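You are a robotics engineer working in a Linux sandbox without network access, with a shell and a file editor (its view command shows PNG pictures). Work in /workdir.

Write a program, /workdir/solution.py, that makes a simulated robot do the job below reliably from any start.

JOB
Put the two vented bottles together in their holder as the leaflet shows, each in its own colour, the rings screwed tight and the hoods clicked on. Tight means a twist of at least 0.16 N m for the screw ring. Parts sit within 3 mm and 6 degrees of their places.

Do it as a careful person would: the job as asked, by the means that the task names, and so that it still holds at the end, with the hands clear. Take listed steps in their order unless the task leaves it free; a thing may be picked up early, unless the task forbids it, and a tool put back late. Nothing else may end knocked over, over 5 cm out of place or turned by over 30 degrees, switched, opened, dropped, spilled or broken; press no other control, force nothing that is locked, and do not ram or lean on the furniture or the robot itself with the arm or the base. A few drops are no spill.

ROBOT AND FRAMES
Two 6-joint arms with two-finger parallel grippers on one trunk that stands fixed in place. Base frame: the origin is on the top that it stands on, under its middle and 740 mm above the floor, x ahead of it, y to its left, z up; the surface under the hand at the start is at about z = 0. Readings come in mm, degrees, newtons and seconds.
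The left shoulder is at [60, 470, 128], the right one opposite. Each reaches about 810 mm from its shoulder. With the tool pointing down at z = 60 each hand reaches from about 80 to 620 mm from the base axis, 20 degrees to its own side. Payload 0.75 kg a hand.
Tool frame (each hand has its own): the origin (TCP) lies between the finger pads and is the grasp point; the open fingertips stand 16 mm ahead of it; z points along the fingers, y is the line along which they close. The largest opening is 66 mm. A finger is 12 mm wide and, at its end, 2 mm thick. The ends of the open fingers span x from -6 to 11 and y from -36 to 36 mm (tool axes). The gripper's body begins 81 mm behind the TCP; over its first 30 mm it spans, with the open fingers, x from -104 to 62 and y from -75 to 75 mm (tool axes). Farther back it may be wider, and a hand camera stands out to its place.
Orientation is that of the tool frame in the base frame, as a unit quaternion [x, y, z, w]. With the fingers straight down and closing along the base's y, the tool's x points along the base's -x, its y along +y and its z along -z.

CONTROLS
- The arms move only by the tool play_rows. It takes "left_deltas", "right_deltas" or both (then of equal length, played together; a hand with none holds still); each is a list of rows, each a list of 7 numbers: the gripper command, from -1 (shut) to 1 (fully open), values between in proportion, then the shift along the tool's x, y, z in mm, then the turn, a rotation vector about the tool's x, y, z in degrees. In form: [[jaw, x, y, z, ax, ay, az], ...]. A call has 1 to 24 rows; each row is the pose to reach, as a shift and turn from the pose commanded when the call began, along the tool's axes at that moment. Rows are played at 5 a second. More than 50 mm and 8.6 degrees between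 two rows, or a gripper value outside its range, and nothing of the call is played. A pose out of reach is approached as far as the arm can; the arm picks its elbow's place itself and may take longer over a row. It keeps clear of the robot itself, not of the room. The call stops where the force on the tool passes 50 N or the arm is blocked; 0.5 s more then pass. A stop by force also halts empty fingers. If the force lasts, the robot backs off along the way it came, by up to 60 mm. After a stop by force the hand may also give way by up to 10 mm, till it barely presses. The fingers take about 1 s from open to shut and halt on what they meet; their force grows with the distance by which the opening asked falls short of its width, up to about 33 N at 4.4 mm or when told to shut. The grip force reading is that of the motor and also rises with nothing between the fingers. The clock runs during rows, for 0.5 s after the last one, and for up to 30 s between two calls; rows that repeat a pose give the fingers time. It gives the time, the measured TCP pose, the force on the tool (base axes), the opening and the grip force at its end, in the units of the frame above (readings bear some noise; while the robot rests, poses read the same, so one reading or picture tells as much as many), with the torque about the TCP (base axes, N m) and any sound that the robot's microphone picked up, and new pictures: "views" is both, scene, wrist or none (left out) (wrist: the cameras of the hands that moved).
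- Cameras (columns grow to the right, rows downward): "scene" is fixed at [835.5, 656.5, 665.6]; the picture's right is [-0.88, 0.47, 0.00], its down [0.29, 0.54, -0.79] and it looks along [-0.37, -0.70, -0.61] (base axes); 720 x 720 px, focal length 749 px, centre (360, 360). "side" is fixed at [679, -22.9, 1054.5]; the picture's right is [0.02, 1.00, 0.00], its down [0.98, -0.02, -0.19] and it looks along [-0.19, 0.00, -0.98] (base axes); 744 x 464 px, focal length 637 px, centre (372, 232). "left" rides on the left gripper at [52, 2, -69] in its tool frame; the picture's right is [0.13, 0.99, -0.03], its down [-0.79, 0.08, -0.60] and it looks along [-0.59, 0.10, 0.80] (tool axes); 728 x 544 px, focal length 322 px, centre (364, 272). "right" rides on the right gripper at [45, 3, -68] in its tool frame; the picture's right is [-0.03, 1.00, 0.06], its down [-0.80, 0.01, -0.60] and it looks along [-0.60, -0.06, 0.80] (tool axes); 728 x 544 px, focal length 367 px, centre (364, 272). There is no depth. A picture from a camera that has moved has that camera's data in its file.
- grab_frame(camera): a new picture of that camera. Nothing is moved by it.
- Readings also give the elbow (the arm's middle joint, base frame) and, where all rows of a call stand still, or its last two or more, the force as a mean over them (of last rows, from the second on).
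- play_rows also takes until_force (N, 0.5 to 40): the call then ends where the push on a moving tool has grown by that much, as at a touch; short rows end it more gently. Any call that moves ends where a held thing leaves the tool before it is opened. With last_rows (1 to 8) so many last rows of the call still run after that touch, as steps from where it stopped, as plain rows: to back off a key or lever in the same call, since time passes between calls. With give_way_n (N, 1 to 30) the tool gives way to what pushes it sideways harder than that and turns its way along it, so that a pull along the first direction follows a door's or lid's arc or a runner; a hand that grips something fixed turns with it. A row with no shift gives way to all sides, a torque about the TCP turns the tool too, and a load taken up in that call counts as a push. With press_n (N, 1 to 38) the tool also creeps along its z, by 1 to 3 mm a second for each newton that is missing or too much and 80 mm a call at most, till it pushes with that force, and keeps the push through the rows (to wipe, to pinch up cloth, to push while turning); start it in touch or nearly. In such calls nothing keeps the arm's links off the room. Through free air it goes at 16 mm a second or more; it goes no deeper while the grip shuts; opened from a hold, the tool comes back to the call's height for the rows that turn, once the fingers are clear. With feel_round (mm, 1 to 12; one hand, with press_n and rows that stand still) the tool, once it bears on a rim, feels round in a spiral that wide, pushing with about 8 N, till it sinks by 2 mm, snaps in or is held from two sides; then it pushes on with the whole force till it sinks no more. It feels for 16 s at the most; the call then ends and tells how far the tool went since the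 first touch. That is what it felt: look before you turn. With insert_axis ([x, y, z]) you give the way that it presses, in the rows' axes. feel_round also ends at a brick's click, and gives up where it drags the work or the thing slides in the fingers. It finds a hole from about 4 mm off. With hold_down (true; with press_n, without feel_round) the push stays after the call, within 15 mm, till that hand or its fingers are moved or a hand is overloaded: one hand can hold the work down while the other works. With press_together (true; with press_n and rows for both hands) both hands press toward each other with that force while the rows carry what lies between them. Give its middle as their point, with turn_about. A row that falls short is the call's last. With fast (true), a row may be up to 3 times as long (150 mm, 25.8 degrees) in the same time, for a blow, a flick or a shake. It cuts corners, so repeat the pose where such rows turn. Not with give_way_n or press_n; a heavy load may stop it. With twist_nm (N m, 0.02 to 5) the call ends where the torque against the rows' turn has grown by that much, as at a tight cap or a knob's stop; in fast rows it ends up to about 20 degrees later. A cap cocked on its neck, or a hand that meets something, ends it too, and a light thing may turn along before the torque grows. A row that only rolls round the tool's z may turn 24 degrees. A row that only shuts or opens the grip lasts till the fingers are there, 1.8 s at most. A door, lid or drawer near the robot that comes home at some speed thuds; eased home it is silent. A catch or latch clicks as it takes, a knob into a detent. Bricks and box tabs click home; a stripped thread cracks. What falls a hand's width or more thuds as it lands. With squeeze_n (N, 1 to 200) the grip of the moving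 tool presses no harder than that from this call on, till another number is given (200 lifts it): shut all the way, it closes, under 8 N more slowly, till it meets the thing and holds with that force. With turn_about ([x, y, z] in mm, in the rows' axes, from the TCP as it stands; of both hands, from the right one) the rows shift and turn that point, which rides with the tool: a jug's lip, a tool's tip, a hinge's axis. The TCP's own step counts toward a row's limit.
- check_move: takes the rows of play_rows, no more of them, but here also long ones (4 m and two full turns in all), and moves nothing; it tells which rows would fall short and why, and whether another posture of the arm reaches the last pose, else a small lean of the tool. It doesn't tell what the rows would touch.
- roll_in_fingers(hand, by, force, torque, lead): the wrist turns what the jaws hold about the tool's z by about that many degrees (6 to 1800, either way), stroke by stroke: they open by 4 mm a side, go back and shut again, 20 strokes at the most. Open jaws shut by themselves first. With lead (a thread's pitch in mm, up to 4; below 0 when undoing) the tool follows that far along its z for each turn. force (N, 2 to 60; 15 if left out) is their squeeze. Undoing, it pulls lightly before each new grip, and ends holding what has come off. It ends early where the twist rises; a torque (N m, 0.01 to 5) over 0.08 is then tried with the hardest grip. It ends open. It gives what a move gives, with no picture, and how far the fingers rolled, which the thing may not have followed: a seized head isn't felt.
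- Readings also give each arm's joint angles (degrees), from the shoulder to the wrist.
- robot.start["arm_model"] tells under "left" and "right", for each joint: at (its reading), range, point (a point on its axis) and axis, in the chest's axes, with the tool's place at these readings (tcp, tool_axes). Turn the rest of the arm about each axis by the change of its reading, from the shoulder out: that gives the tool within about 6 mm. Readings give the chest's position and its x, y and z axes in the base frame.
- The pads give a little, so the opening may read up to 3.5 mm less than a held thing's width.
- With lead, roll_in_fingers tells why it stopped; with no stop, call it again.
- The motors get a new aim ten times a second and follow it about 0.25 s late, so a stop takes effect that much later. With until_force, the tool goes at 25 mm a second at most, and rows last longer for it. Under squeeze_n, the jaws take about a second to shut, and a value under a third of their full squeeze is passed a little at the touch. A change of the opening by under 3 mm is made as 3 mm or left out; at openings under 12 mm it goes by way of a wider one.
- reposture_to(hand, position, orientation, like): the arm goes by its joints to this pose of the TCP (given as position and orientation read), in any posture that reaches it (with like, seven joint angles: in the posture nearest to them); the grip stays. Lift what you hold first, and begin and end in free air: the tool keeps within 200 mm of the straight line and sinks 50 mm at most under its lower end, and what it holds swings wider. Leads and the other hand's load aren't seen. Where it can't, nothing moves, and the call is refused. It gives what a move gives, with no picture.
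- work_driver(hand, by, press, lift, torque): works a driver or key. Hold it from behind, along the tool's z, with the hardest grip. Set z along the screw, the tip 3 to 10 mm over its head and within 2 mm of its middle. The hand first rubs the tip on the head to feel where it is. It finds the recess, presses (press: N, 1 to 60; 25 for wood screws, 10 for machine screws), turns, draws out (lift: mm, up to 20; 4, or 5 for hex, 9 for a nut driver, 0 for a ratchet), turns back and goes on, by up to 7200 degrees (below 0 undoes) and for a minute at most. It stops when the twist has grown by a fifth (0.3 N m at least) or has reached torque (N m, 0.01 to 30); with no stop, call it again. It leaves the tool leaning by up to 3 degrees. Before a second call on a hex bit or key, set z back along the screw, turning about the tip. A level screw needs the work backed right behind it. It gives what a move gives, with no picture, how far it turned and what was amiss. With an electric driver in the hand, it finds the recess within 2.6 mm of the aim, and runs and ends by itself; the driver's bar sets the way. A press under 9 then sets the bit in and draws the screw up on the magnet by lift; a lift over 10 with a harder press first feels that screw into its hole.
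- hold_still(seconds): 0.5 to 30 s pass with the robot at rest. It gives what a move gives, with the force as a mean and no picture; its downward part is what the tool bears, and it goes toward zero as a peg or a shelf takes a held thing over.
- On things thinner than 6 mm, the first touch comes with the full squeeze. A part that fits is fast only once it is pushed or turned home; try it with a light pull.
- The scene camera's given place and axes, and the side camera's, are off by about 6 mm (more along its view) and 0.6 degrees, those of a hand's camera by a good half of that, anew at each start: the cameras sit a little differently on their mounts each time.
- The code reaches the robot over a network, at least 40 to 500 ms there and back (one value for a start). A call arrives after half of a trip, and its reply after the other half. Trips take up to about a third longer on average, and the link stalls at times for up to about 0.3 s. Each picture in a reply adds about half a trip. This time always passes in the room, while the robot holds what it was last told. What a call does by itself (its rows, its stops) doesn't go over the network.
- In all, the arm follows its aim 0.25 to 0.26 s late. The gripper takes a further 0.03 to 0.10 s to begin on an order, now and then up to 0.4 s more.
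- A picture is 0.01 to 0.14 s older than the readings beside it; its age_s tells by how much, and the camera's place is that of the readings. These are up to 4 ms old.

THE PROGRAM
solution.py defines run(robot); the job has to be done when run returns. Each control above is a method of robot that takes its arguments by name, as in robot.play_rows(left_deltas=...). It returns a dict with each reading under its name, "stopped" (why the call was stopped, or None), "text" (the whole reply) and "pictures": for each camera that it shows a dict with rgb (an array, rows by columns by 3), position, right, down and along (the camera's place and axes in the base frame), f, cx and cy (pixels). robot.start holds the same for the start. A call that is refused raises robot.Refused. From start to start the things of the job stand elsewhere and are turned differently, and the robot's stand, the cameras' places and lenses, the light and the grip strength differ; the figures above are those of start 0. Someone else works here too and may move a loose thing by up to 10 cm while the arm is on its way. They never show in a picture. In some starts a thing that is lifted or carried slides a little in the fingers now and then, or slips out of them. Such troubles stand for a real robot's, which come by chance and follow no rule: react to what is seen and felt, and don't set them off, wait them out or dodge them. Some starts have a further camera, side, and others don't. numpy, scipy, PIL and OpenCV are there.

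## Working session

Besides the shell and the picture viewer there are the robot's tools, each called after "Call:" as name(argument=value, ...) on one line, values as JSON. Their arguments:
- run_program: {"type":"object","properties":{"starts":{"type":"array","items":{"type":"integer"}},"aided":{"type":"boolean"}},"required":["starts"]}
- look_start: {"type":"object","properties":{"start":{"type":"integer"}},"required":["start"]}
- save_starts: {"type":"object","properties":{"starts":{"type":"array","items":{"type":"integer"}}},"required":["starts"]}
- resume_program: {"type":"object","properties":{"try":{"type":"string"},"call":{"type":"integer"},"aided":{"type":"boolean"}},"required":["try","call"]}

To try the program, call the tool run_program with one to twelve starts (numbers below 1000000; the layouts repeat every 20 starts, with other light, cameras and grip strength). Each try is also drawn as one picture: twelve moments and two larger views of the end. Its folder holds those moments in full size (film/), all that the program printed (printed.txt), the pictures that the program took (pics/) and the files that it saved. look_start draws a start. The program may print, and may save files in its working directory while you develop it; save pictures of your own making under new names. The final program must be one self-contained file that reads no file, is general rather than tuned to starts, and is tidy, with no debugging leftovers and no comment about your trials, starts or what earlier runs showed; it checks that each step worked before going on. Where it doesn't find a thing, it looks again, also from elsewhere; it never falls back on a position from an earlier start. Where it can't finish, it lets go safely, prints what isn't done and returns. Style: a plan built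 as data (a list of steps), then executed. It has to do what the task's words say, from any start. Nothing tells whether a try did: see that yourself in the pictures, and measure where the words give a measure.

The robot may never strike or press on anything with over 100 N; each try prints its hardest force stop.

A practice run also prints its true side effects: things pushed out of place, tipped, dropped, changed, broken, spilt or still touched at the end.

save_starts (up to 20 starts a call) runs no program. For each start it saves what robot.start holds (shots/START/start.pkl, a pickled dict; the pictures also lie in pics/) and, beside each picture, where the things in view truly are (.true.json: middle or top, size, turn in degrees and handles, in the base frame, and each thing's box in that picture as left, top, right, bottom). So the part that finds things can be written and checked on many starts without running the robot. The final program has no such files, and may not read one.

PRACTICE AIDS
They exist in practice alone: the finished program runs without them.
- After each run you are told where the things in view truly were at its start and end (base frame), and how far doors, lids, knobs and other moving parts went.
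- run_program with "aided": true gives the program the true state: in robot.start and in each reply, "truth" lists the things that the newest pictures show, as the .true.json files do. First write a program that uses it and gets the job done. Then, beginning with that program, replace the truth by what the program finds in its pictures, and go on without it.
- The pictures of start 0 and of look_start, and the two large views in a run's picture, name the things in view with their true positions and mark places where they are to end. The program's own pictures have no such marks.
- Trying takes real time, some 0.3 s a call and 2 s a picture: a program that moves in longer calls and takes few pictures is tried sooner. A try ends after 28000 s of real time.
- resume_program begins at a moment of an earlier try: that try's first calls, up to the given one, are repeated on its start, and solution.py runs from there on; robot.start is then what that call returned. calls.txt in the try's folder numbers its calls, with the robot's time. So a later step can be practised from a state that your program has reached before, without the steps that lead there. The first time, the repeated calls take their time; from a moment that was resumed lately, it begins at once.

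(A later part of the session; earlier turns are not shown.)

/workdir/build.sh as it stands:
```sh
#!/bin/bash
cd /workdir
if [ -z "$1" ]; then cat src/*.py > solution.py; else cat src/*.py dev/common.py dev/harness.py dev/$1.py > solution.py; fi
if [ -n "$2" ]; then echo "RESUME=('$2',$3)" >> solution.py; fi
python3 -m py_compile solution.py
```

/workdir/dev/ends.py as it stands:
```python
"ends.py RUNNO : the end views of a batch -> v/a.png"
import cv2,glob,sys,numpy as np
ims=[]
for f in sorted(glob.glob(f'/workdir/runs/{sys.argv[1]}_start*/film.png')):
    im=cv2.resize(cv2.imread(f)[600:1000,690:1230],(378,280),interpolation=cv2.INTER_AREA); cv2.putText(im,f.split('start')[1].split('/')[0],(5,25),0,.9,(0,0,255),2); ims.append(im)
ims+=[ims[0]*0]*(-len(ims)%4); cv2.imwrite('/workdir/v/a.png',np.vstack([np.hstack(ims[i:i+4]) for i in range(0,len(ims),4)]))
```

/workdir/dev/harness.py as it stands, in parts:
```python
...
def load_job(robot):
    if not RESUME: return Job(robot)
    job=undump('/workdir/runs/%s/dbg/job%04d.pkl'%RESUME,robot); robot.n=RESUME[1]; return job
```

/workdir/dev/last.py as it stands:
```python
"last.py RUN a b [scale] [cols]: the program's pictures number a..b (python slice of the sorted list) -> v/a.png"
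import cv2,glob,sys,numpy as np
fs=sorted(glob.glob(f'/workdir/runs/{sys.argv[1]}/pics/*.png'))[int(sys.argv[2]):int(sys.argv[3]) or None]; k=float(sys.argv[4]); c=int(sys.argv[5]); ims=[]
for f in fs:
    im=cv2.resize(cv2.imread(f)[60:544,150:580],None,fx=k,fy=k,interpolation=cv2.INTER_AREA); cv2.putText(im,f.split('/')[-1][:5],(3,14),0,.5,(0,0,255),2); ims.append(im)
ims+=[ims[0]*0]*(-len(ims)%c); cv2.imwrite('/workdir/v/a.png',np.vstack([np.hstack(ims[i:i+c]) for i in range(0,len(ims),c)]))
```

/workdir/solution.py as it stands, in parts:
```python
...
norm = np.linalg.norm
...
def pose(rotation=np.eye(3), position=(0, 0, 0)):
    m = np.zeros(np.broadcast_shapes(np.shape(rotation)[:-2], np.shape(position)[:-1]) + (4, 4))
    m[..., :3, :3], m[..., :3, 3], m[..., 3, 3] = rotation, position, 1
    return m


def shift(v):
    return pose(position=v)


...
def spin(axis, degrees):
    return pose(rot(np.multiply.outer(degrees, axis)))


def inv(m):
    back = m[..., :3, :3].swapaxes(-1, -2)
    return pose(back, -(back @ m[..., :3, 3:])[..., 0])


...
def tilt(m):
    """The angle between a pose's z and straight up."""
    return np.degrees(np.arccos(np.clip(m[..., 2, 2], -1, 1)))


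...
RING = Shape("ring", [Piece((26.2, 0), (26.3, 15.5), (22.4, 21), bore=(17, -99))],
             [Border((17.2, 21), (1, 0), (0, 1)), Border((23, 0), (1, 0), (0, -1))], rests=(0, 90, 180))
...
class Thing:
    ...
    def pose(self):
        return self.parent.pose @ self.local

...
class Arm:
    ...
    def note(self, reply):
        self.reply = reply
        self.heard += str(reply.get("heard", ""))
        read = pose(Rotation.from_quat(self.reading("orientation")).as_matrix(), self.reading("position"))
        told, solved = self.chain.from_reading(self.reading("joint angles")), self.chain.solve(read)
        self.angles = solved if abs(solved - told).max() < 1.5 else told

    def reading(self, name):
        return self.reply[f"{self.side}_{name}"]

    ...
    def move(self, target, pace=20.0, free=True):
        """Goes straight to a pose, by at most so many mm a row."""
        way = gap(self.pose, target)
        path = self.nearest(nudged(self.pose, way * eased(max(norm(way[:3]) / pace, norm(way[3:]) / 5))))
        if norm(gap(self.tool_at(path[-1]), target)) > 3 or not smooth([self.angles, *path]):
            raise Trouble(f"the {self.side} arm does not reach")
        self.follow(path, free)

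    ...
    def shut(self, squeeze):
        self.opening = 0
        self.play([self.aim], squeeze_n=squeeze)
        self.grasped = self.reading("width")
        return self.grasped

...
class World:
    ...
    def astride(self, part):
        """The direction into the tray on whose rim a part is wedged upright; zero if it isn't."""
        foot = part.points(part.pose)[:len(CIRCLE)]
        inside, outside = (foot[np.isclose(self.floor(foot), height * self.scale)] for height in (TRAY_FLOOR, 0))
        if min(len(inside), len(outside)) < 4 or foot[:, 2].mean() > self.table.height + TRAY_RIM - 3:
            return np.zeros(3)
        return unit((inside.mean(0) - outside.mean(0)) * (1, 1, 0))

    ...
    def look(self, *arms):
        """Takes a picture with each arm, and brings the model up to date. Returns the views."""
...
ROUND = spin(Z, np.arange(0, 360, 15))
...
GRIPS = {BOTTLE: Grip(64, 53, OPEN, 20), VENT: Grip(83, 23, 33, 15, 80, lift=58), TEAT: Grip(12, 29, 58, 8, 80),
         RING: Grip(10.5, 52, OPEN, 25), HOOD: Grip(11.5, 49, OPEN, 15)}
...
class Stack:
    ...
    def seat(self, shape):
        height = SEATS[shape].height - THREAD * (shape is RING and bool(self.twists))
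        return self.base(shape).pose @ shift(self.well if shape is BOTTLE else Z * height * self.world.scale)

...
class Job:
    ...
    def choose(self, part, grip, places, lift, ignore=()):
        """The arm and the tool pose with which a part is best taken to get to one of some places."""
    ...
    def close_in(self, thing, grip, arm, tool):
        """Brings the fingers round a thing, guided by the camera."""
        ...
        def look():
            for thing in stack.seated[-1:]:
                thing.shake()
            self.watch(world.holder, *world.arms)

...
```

View /workdir/v/a.png

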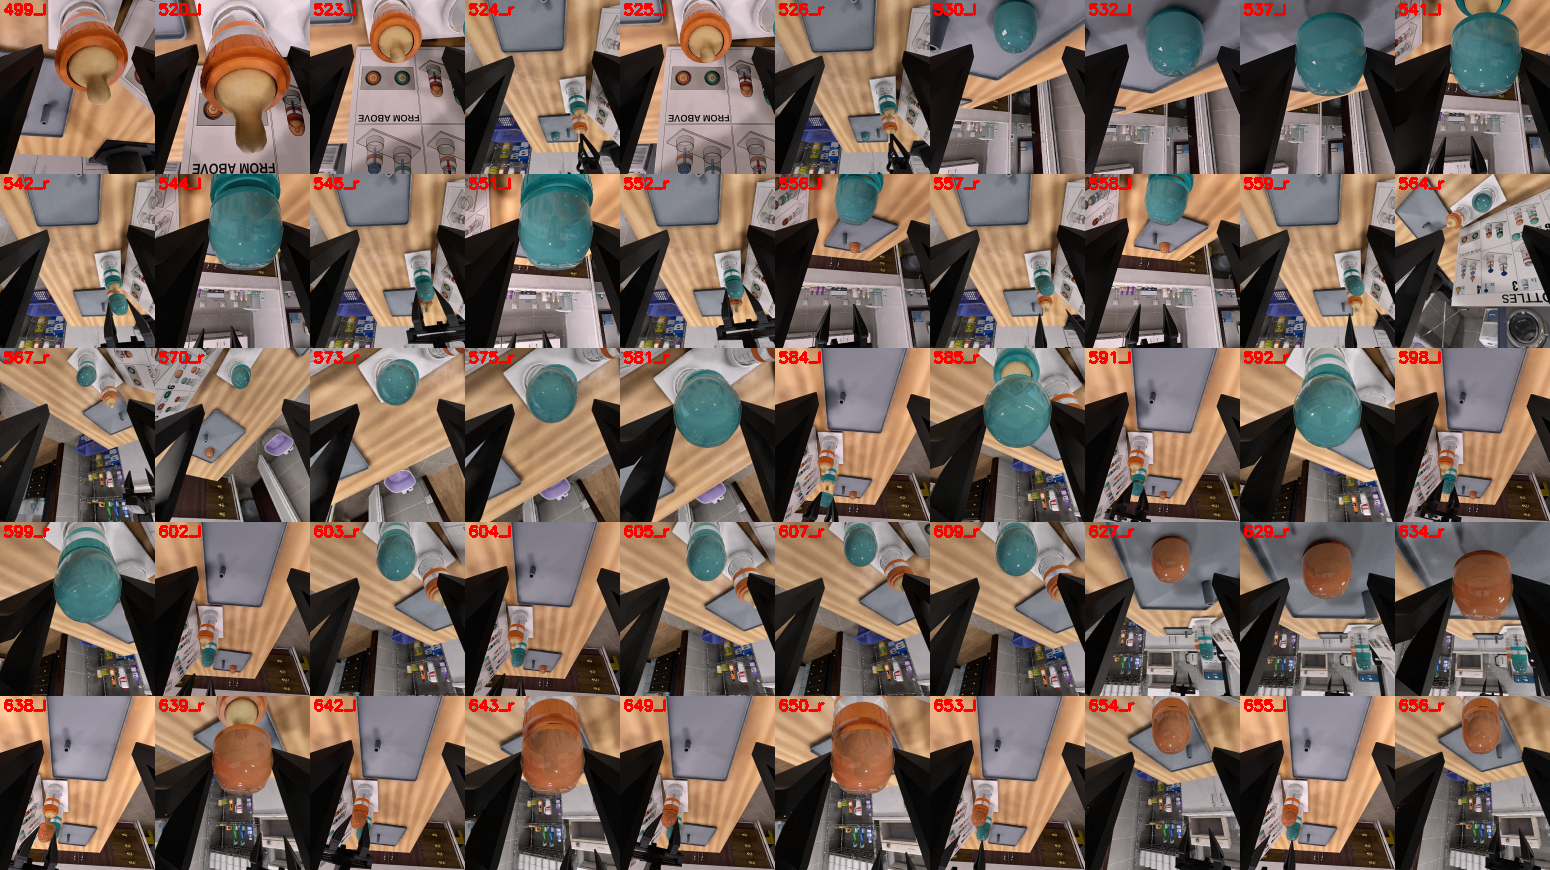

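```bash
cd /workdir; ls dev/e1*.py; for f in dev/e10.py dev/e11.py dev/e12.py; do echo "## $f"; cat $f | head -50; done; ls -d runs/02[123]*; for d in runs/02[123]*; do echo "## $d"; tail -25 $d/my.txt | cut -c1-200; done
```

```text
dev/e1.py
dev/e10.py
dev/e11.py
dev/e12.py
dev/e13.py
dev/e14.py
## dev/e10.py
def experiment(robot):
    job=undump('/workdir/runs/017_start3/dbg/job0313.pkl',robot)
    w=job.world; a=w.right; a.note(robot.start); w.left.note(robot.start); st=job.stacks['right']; ring=st.parts[RING]
    st.tight=True; ring.attach(ring.parent,st.seat(RING),(.5,.5,1,1,1,.1)); w.look(a)
    def where():
        t=min((t for t in robot.last if t['name']=='screw ring'),key=lambda t:norm(t['centre']-ring.middle)); return np.array(t['centre'])
    a.aim=a.angles-a.band(a.angles).mean(0); a.opening=0
    def grasp(h,r):
        c=apply(ring.pose,Z*(h*ring.scale+PINCH[2]-1)); return pointing(c,bearing(c-a.chain.shoulder),0,r)
    for i in range(16):
        p=where(); a.open(); q=where(); out=[i,'drag',q-p]
        if norm(q-p)>2.5:
            a.move(shift(-Z*4)@a.pose,pace=4,free=False); out+=['down',where()-p]
            for _ in range(6): ring.shake()
            w.look(a); out+=['off',(inv(a.pose)@ring.pose)[:3,3]]
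            a.settle(grasp(10.5,a.angles[5]),PINCH); out+=['centred',where()-p]
        a.roll(-20-a.angles[5]); out+=['rolled',where()-p]; say(*out)
        for _ in range(6): ring.shake()
        w.look(a); h=(10.5,4)[i>=8]; a.settle(grasp(h,-20),PINCH)
        at=a.pose; a.shut(200); T=[]
        for f in (20,31,42):
            a.push(at,f); T.append(np.mean([a.roll(13) for _ in range(3)])-a.DRAG)
        a.relax(); say('twist',h,v3(np.array(T)*100),'sank %.1f'%(a.pose[2,3]-at[2,3]))
    a.open(); a.move(shift(Z*70)@a.pose)
## dev/e11.py
def experiment(robot):
    say(robot.start['text'])
    for row in ([1,0,0,0,0,0,0],[-1,0,0,0,0,0,0],[-1,0,0,1,0,0,0],[-1,0,0,-5,0,0,0],[-1,0,0,10,0,0,0],[-1,0,0,30,0,0,0],[-1,-10,0,0,0,0,0],[-1,-20,0,0,0,0,0],[-1,-30,0,0,0,0,0],[-1,-40,0,0,0,0,0],[-1,-50,0,0,0,0,0]):
        say(row); robot.check_move(left_deltas=[row])
    for row in ([-1,0,0,0,0,0,0],[-1,0,0,-40,0,0,0]):
        r=robot.play_rows(left_deltas=[row]); say(r['left_joint angles'],r['left_position'])
    a=undump('/workdir/runs/012_start3/dbg/look0089.pkl',robot)[0].left; a.note(r)
    a.jump(np.array([-40.,-60,60,0,80,0]))
    for q in ([-40,-45,40,0,70,0],[-40,-40,30,0,70,0],[-40,-35,25,0,70,0],[-40,-35,20,0,70,0],[-40,-33,15,0,70,0],[-40,-30,10,0,70,0],[-40,-20,25,0,30,0],[-40,-15,25,0,15,0],[-40,-45,60,0,8,0],[-40,-45,60,60,12,0],[-40,-45,60,120,30,0],[-40,-45,60,165,30,0],[-40,-55,60,0,120,0],[-40,-55,60,0,80,168],[-40,-110,150,0,40,0]):
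        st=inv(a.chain.tool(a.aim))@a.chain.tool(np.linspace(a.aim,np.array(q,float),20)[1:]); say(q)
        robot.check_move(left_deltas=np.c_[-np.ones(19),st[:,:3,3],rotvec(st)].tolist())
## dev/e12.py
Job.reach=570
def experiment(robot):
    job=load_job(robot); w=job.world; st=job.stacks['left']; part=st.parts[RING]; grip=GRIPS[RING]
    arm,tool=job.choose(part,grip,st.seat(RING)@ROUND,57,st.seated)
    def show(tag):
        r=min((t for t in robot.last if NAME.get(t['name'])=='ring'),key=lambda t:norm(t['centre']-arm.pose[:3,3])); t=max((t for t in robot.last if NAME.get(t['name'])=='tray'),key=lambda t:t['centre'][1])
        say(tag,'ring',r['centre'],r['yaw'],r['tilt'],'tray',t['centre'],t['yaw'],t['tilt'],'F',arm.reading('wrist_force'),'T',arm.reading('ft_torque'),'w',arm.reading('width'),'z %.1f roll %.0f'%(arm.pose[2,3],arm.angles[5]))
    job.close_in(part,grip,arm,tool); at=arm.pose; arm.shut(200); show('shut')
    arm.push(at,44); show('push')
    for d in (5,5,5,-10,-10,-10,10,10,-5):
        arm.roll(d); show('roll')
    arm.relax(); show('relax')
    inward=w.astride(part); at=arm.pose
    for way in (inward,):
        edge = shift(part.pose[:3, 3] + way * part.shape.radius * part.scale)
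        for a in (4,8,12,16,20,0):
            arm.move(edge @ spin(np.cross(Z, way), a) @ inv(edge) @ at, free=False); show('pry %d'%a)
    w.look(arm)
runs/021_start31
runs/022_start31
runs/023_start31
## runs/021_start31
  File "solution.py", line 1483, in find
    raise Trouble(f"the {thing} is not to be found")
<run_path>.Trouble: the orange ring is not to be found

During handling of the above exception, another exception occurred:

Traceback (most recent call last):
  File "solution.py", line 1968, in run
    try: experiment(SPY)
         ~~~~~~~~~~^^^^^
  File "solution.py", line 1987, in experiment
    execute(robot,job,steps)
    ~~~~~~~^^^^^^^^^^^^^^^^^
  File "solution.py", line 1861, in execute
    if not attempt(robot, step.act):
           ~~~~~~~^^^^^^^^^^^^^^^^^
  File "solution.py", line 1850, in attempt
    act()
    ~~~^^
  File "solution.py", line 1984, in logged
    if sum(LOST)>1: raise SystemError(str(t))
                    ^^^^^^^^^^^^^^^^^^^^^^^^^
SystemError: the orange ring is not to be found

823 END t=2030 wall=1784 cpu=327 mem=196
## runs/022_start31
360   look l rin 1.0/0.89 [0.5,2.8,1.6 t1/0] tra 0.2/0.83 [0.9,3.9,2.7 t0/0] hol 0.5/0.99 [0.9,0.4,3.0 t0/0]
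362   look l rin 1.0/0.87 [0.5,2.9,1.6 t1/0] tra 0.2/0.83 [0.9,3.9,2.7 t0/0] hol 0.3/0.98 [0.9,0.4,3.0 t0/0]
367   settle 4 -0.9,0.6,-0.8 -> -1.1,0.1,-0.8,-0.0,0.1
368   shut l 49.6 lean 1 [-23 -44  67   0  66  71]
368 shut ring [520.0, 276.0, 14.0] 1.0 0 tray [425.0, 294.0, 23.0] 91.0 0 F [2.3, -0.8, 0.5] T [-0.04, 0.09, -0.01] w 49.6 z 24.9 roll 71
369 push ring [520.0, 276.0, 14.0] 1.0 1 tray [425.0, 294.0, 23.0] 91.0 0 F [3.3, 0.2, 11.7] T [-0.03, 0.03, -0.02] w 49.6 z 24.7 roll 71
370 roll ring [519.0, 276.0, 14.0] -3.0 0 tray [426.0, 300.0, 23.0] 87.0 0 F [2.2, -0.7, 11.8] T [0.04, 0.02, 0.44] w 49.6 z 24.7 roll 75
371 roll ring [519.0, 276.0, 14.0] -8.0 0 tray [428.0, 308.0, 23.0] 82.0 0 F [0.8, -0.7, 10.3] T [-0.02, -0.07, 0.4] w 49.6 z 24.5 roll 80
372 roll ring [520.0, 275.0, 14.0] -13.0 0 tray [432.0, 315.0, 23.0] 77.0 0 F [2.9, -1.0, 13.0] T [0.18, 0.13, 0.39] w 49.6 z 24.4 roll 85
373 roll ring [520.0, 276.0, 14.0] -18.0 1 tray [436.0, 322.0, 23.0] 72.0 0 F [4.3, -2.1, 13.2] T [-0.02, 0.2, 0.52] w 49.6 z 24.3 roll 90
374 roll ring [521.0, 276.0, 14.0] -28.0 1 tray [446.0, 337.0, 23.0] 62.0 0 F [3.6, -1.7, 11.6] T [0.02, 0.25, 0.49] w 49.6 z 24.3 roll 100
375 roll ring [521.0, 276.0, 14.0] -38.0 1 tray [458.0, 348.0, 23.0] 52.0 0 F [5.3, -2.9, 14.0] T [0.18, 0.29, 0.51] w 49.6 z 24.2 roll 110
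376 roll ring [521.0, 275.0, 14.0] -58.0 1 tray [487.0, 365.0, 23.0] 32.0 0 F [4.5, -3.5, 13.5] T [0.23, 0.25, 0.51] w 49.6 z 24.1 roll 130
377    # play_rows ['heard: thud'] None
377 roll ring [521.0, 274.0, 14.0] -78.0 1 tray [520.0, 370.0, 23.0] 12.0 0 F [0.8, -0.5, 11.3] T [0.08, -0.11, 0.35] w 49.6 z 24.3 roll 150
378 relax ring [521.0, 274.0, 14.0] -78.0 0 tray [520.0, 371.0, 23.0] 12.0 0 F [-2.6, 1.2, 0.9] T [0.04, -0.11, -0.11] w 49.6 z 24.3 roll 151
379 lift ring [519.0, 274.0, 25.0] -78.0 1 tray [518.0, 370.0, 33.0] 12.0 1 F [0.0, 0.4, -7.0] T [-0.2, -0.04, 0.03] w 49.6 z 35.3 roll 151
380   look l rin 0.9/0.31 [2.5,4.8,-9.4 t1/1] tra 0.3/0.02 [-91.1,-73.1,-7.3 t0/1]
380 END t=597 wall=46 cpu=2 mem=138
## runs/023_start31
360   look l rin 1.0/0.89 [0.5,2.6,1.6 t1/0] tra 0.2/0.83 [0.9,3.9,2.7 t0/0] hol 0.5/0.98 [0.9,0.4,3.0 t0/0]
362   look l rin 1.0/0.88 [0.5,2.7,1.6 t1/0] tra 0.2/0.82 [0.9,3.9,2.7 t0/0] hol 0.3/0.97 [0.9,0.4,3.0 t0/0]
365   settle 2 -0.9,0.9,-0.4 -> 0.2,-0.7,-0.3,-0.3,-0.1
366   shut l 49.6 lean 1 [-23 -44  67   0  66  71]
366 shut ring [521.0, 276.0, 14.0] 1.0 0 tray [426.0, 294.0, 23.0] 91.0 0 F [1.8, 0.0, -0.3] T [-0.09, -0.04, -0.01] w 49.6 z 25.2 roll 71
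367 push ring [519.0, 277.0, 14.0] 1.0 0 tray [424.0, 295.0, 23.0] 91.0 0 F [9.3, -3.4, 30.8] T [0.11, 0.06, 0.01] w 49.2 z 21.1 roll 71
368 roll ring [516.0, 278.0, 14.0] 0.0 0 tray [421.0, 297.0, 23.0] 90.0 0 F [3.4, -3.8, 30.7] T [0.11, 0.01, 0.47] w 49.2 z 19.0 roll 75
369 roll ring [514.0, 279.0, 14.0] -3.0 0 tray [421.0, 303.0, 23.0] 87.0 0 F [5.3, -3.5, 35.1] T [0.44, 0.78, 0.92] w 49.2 z 18.4 roll 79
370 roll ring [514.0, 279.0, 14.0] -7.0 0 tray [423.0, 310.0, 23.0] 83.0 0 F [1.6, -2.0, 33.8] T [0.34, 0.72, 0.95] w 49.2 z 18.4 roll 84
371 roll ring [513.0, 279.0, 14.0] -2.0 0 tray [419.0, 302.0, 23.0] 88.0 0 F [2.2, -0.1, 35.9] T [0.01, 0.92, -0.98] w 49.2 z 18.3 roll 78
372 roll ring [512.0, 279.0, 14.0] 8.0 0 tray [416.0, 285.0, 23.0] 98.0 0 F [4.1, -0.6, 35.3] T [0.14, 0.84, -0.99] w 49.2 z 18.3 roll 68
373 roll ring [511.0, 278.0, 14.0] 17.0 0 tray [415.0, 267.0, 23.0] 107.0 0 F [2.1, 0.1, 34.2] T [0.05, 0.68, -1.03] w 49.2 z 18.4 roll 58
374 roll ring [512.0, 279.0, 14.0] 13.0 0 tray [416.0, 275.0, 23.0] 103.0 0 F [1.6, -1.9, 32.4] T [0.19, 0.68, 0.86] w 49.2 z 18.5 roll 64
375 roll ring [513.0, 280.0, 14.0] 8.0 0 tray [417.0, 285.0, 23.0] 98.0 0 F [3.3, -2.8, 36.0] T [0.34, 0.98, 0.98] w 48.8 z 18.3 roll 73
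376 roll ring [513.0, 280.0, 14.0] 8.0 0 tray [417.0, 285.0, 23.0] 98.0 0 F [3.8, -0.9, 39.2] T [0.09, 1.37, -0.89] w 48.8 z 18.3 roll 73
377 relax ring [513.0, 280.0, 14.0] 8.0 0 tray [416.0, 285.0, 23.0] 98.0 0 F [1.9, -1.8, 2.6] T [0.13, 0.37, -0.06] w 48.8 z 18.8 roll 73
378 pry 4 ring [512.0, 281.0, 19.0] 9.0 2 tray [415.0, 285.0, 25.0] 99.0 1 F [8.6, -3.8, 4.1] T [0.12, 1.3, -0.1] w 48.8 z 24.7 roll 71
379 pry 8 ring [511.0, 281.0, 19.0] 9.0 3 tray [415.0, 285.0, 25.0] 99.0 1 F [7.5, -2.9, 5.5] T [0.08, 1.52, 0.03] w 49.2 z 26.6 roll 70
380 pry 12 ring [510.0, 281.0, 27.0] 9.0 6 tray [414.0, 285.0, 29.0] 99.0 4 F [4.7, -1.3, 14.7] T [0.32, 3.3, -0.1] w 49.6 z 34.1 roll 67
381 pry 16 ring [511.0, 280.0, 24.0] 9.0 5 tray [415.0, 285.0, 28.0] 99.0 3 F [2.1, 0.1, 7.0] T [0.02, 1.2, -0.05] w 50.4 z 34.1 roll 64
382 pry 20 ring [514.0, 279.0, 15.0] 8.0 1 tray [418.0, 285.0, 23.0] 98.0 0 F [5.6, -2.2, 3.1] T [0.04, 0.49, -0.09] w 48.8 z 27.4 roll 59
383 pry 0 ring [519.0, 279.0, 16.0] 8.0 18 tray [430.0, 286.0, 53.0] 98.0 18 F [-6.2, 3.3, 8.1] T [0.09, -0.48, 0.07] w 48.8 z 30.7 roll 73
384   look l rin 0.9/0.42 [2.5,-0.1,-0.4 t1/18] tra 0.2/0.11 [-3.1,10.9,-27.3 t0/18] hol 0.1/0.22 [0.9,0.5,3.0 t0/0]
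384 END t=603 wall=59 cpu=2 mem=139
```

```bash
cd /workdir && tail -1 runs/023_start31/solution.py; cat > dev/e15.py <<'EOF'
def experiment(robot):
    job=load_job(robot); w=job.world; st=job.stacks['left']; st.sign=1; part=st.parts[RING]; grip=GRIPS[RING]
    arm,tool=job.choose(part,grip,st.seat(RING)@ROUND,57,st.seated)
    def show(tag):
        r=min((t for t in robot.last if NAME.get(t['name'])=='ring'),key=lambda t:norm(t['centre']-arm.pose[:3,3])); t=max((t for t in robot.last if NAME.get(t['name'])=='tray'),key=lambda t:t['centre'][1])
        say(tag,'ring',r['centre'],r['yaw'],r['tilt'],'tray',t['centre'],t['yaw'],t['tilt'],'F',arm.reading('wrist_force'),'T',arm.reading('ft_torque'),'w',arm.reading('width'),'z %.1f lean %.1f'%(arm.pose[2,3],180-tilt(arm.pose)))
    job.close_in(part,grip,arm,shift(-Z*4)@tool); arm.shut(200); show('shut')
    way=w.astride(part); at=arm.pose
    edge = shift(part.pose[:3, 3] + way * part.shape.radius * part.scale)
    for a in (6,10):
        arm.move(edge @ spin(np.cross(Z, way), a) @ inv(edge) @ at, free=False); show('pry %d'%a)
        for _ in range(4): arm.note(robot.hold_still(seconds=30)); show('  held')
    w.look(arm)
EOF
ls runs/020_start31/dbg/job03* runs/021_start31/dbg/job03*
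```

```text
RESUME=('020_start31',355)
runs/020_start31/dbg/job0355.pkl
runs/020_start31/dbg/job0382.pkl
runs/020_start31/dbg/job0395.pkl
runs/021_start31/dbg/job0355.pkl
runs/021_start31/dbg/job0374.pkl
```

```bash
cd /workdir && ./build.sh e15 020_start31 355
```

```text
(no output)
```

Call:
resume_program(try="020_start31", call=355, aided=true)

```text
start 31: the program ran to its end; ended at 565 s after 0 calls; force stops 0; side effects: none; picture: runs/029_start31/film.png
truly, at the start (base frame, mm): twin bottle holder middle [411.0, 8.0, 15.0], turned 91.0 degrees; vented bottle middle [424.0, -376.0, 51.0], turned -77.0 degrees; vent tube middle [402.0, -308.0, 44.0], turned -35.0 degrees; latex teat middle [429.0, -238.0, 22.0], turned -125.0 degrees; vented bottle middle [401.0, 363.0, 51.0], turned -20.0 degrees; vent tube middle [462.0, 291.0, 16.0], turned -74.0 degrees; latex teat middle [385.0, 211.0, 22.0], turned 91.0 degrees; screw ring middle [504.0, -248.0, 13.0], turned -25.0 degrees; bottle hood middle [516.0, -328.0, 22.0], turned 111.0 degrees; screw ring middle [521.0, 276.0, 14.0], turned 1.0 degrees; bottle hood middle [564.0, 379.0, 19.0], turned -91.0 degrees; leaflet middle [189.0, -50.0, 132.0], turned 89.0 degrees; bottle parts tray middle [427.0, 293.0, 23.0], turned 91.0 degrees; bottle parts tray middle [465.0, -300.0, 23.0], turned 85.0 degrees
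truly, at the end (base frame, mm): twin bottle holder middle [398.0, 5.0, 15.0], turned 90.0 degrees; vented bottle middle [397.0, -51.0, 56.0], turned 145.0 degrees; vent tube middle [397.0, -51.0, 75.0], turned -127.0 degrees; latex teat middle [398.0, -51.0, 125.0], turned 141.0 degrees; vented bottle middle [398.0, 60.0, 56.0], turned -50.0 degrees; vent tube middle [397.0, 60.0, 75.0], turned 23.0 degrees; latex teat middle [396.0, 60.0, 125.0], turned 96.0 degrees; screw ring middle [397.0, -51.0, 105.0], turned -98.0 degrees; bottle hood middle [515.0, -329.0, 22.0], turned 111.0 degrees; screw ring middle [521.0, 276.0, 14.0], turned 1.0 degrees; bottle hood middle [564.0, 379.0, 19.0], turned -91.0 degrees; leaflet middle [189.0, -50.0, 132.0], turned 89.0 degrees; bottle parts tray middle [426.0, 293.0, 23.0], turned 91.0 degrees; bottle parts tray middle [464.0, -300.0, 23.0], turned 85.0 degrees
```

```bash
cd /workdir && tail -14 runs/029_start31/my.txt | cut -c1-200
```

```text
355 Traceback (most recent call last):
  File "solution.py", line 2051, in run
    try: experiment(SPY)
         ~~~~~~~~~~^^^^^
  File "solution.py", line 2060, in experiment
    arm,tool=job.choose(part,grip,st.seat(RING)@ROUND,57,st.seated)
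                                  ~~~~~~~^^^^^^
  File "solution.py", line 1481, in seat
    height = SEATS[shape].height - THREAD * (shape is RING and bool(self.twists))
                                                                    ^^^^^^^^^^^
AttributeError: 'Stack' object has no attribute 'twists'

355 END t=0 wall=0 cpu=1 mem=85
```

```bash
cd /workdir && sed -i 's/st.sign=1;/st.sign=1; st.twists=[];/' dev/e15.py && ./build.sh e15 020_start31 355
```

```text
(no output)
```

Call:
resume_program(try="020_start31", call=355, aided=true)

```text
start 31: the program ran to its end; ended at 830 s after 20 calls; force stops 0; side effects: vb tray orange is still touched; vb ring orange is still touched; picture: runs/030_start31/film.png
truly, at the start (base frame, mm): twin bottle holder middle [411.0, 8.0, 15.0], turned 91.0 degrees; vented bottle middle [424.0, -376.0, 51.0], turned -77.0 degrees; vent tube middle [402.0, -308.0, 44.0], turned -35.0 degrees; latex teat middle [429.0, -238.0, 22.0], turned -125.0 degrees; vented bottle middle [401.0, 363.0, 51.0], turned -20.0 degrees; vent tube middle [462.0, 291.0, 16.0], turned -74.0 degrees; latex teat middle [385.0, 211.0, 22.0], turned 91.0 degrees; screw ring middle [504.0, -248.0, 13.0], turned -25.0 degrees; bottle hood middle [516.0, -328.0, 22.0], turned 111.0 degrees; screw ring middle [521.0, 276.0, 14.0], turned 1.0 degrees; bottle hood middle [564.0, 379.0, 19.0], turned -91.0 degrees; leaflet middle [189.0, -50.0, 132.0], turned 89.0 degrees; bottle parts tray middle [427.0, 293.0, 23.0], turned 91.0 degrees; bottle parts tray middle [465.0, -300.0, 23.0], turned 85.0 degrees
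truly, at the end (base frame, mm): twin bottle holder middle [398.0, 5.0, 15.0], turned 90.0 degrees; vented bottle middle [397.0, -51.0, 56.0], turned 145.0 degrees; vent tube middle [397.0, -51.0, 75.0], turned -127.0 degrees; latex teat middle [398.0, -51.0, 125.0], turned 141.0 degrees; vented bottle middle [398.0, 60.0, 56.0], turned -50.0 degrees; vent tube middle [397.0, 60.0, 75.0], turned 23.0 degrees; latex teat middle [396.0, 60.0, 125.0], turned 96.0 degrees; screw ring middle [397.0, -51.0, 105.0], turned -98.0 degrees; bottle hood middle [515.0, -329.0, 22.0], turned 111.0 degrees; screw ring middle [518.0, 275.0, 25.0], turned 1.0 degrees; bottle hood middle [564.0, 379.0, 19.0], turned -91.0 degrees; bottle parts tray middle [423.0, 293.0, 28.0], turned 91.0 degrees; bottle parts tray middle [464.0, -300.0, 23.0], turned 85.0 degrees; leaflet middle [189.0, -50.0, 132.0], turned 89.0 degrees
```

```bash
cd /workdir && tail -14 runs/030_start31/my.txt | cut -c1-200
```

```text
364   shut l 49.2 lean 1 [-23 -44  67   0  65  71]
364 shut ring [520.0, 276.0, 14.0] 1.0 0 tray [426.0, 293.0, 23.0] 91.0 0 F [0.6, -0.9, 3.0] T [0.07, -0.12, 0.04] w 49.2 z 21.4 lean 1.3
365 pry 6 ring [518.0, 277.0, 20.0] 1.0 4 tray [423.0, 294.0, 26.0] 91.0 2 F [8.7, -2.9, 3.4] T [0.07, 1.3, -0.08] w 49.6 z 27.2 lean 6.7
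366   held ring [518.0, 276.0, 19.0] 1.0 3 tray [423.0, 294.0, 25.0] 91.0 1 F [5.7, -2.7, 3.3] T [0.07, 1.04, -0.05] w 49.6 z 26.9 lean 6.6
367   held ring [518.0, 276.0, 19.0] 1.0 3 tray [423.0, 293.0, 25.0] 91.0 1 F [7.7, -2.2, 1.9] T [0.01, 0.92, -0.01] w 49.6 z 26.8 lean 6.7
368   held ring [518.0, 276.0, 19.0] 1.0 3 tray [423.0, 293.0, 25.0] 91.0 1 F [5.9, -2.8, 1.9] T [0.04, 0.84, -0.03] w 49.6 z 26.4 lean 6.7
369   held ring [518.0, 276.0, 19.0] 1.0 3 tray [423.0, 293.0, 25.0] 91.0 1 F [5.0, -1.9, 2.2] T [0.01, 0.77, -0.05] w 49.6 z 26.4 lean 6.7
370 pry 10 ring [517.0, 276.0, 26.0] 1.0 5 tray [422.0, 293.0, 28.0] 91.0 3 F [5.7, -2.0, 10.2] T [0.34, 2.36, -0.14] w 50.0 z 33.1 lean 10.3
371   held ring [517.0, 276.0, 25.0] 1.0 5 tray [422.0, 293.0, 28.0] 91.0 3 F [4.4, -2.4, 4.8] T [0.08, 1.35, -0.05] w 50.0 z 32.4 lean 10.7
372   held ring [518.0, 275.0, 25.0] 1.0 5 tray [423.0, 293.0, 28.0] 91.0 3 F [4.5, -1.5, 5.0] T [0.05, 1.21, -0.03] w 50.0 z 32.5 lean 10.8
373   held ring [518.0, 275.0, 25.0] 1.0 5 tray [423.0, 293.0, 28.0] 91.0 3 F [3.9, -1.4, 4.3] T [0.06, 1.15, -0.07] w 50.0 z 32.5 lean 10.9
374   held ring [518.0, 275.0, 25.0] 1.0 5 tray [423.0, 293.0, 28.0] 91.0 3 F [4.1, -1.1, 4.1] T [0.03, 1.01, -0.03] w 50.0 z 32.5 lean 10.9
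375   look l rin 0.9/0.46 [3.3,3.8,-9.4 t1/5] tra 0.2/0.52 [3.9,3.9,-2.3 t0/3]
375 END t=829 wall=350 cpu=2 mem=137
```

```bash
cd /workdir; ./build.sh e9; cat dev/brief.sh
```

```text
#!/bin/bash
# brief.sh RUN : one line per step that was repeated / trouble
for d in /workdir/runs/$1_start*; do echo "--- $(basename $d)"; grep -v '  look\|trial\|settle\|  shut\|  fits\| twist\|heard: snap' $d/my.txt | cut -c1-${2:-150} | awk '/ == /{k=$0; sub(/^[0-9]+ == /,"",k); sub(/ t=.*/,"",k); if(k==last&&k!~/back/)print; last=k; next}{print}'; done
```

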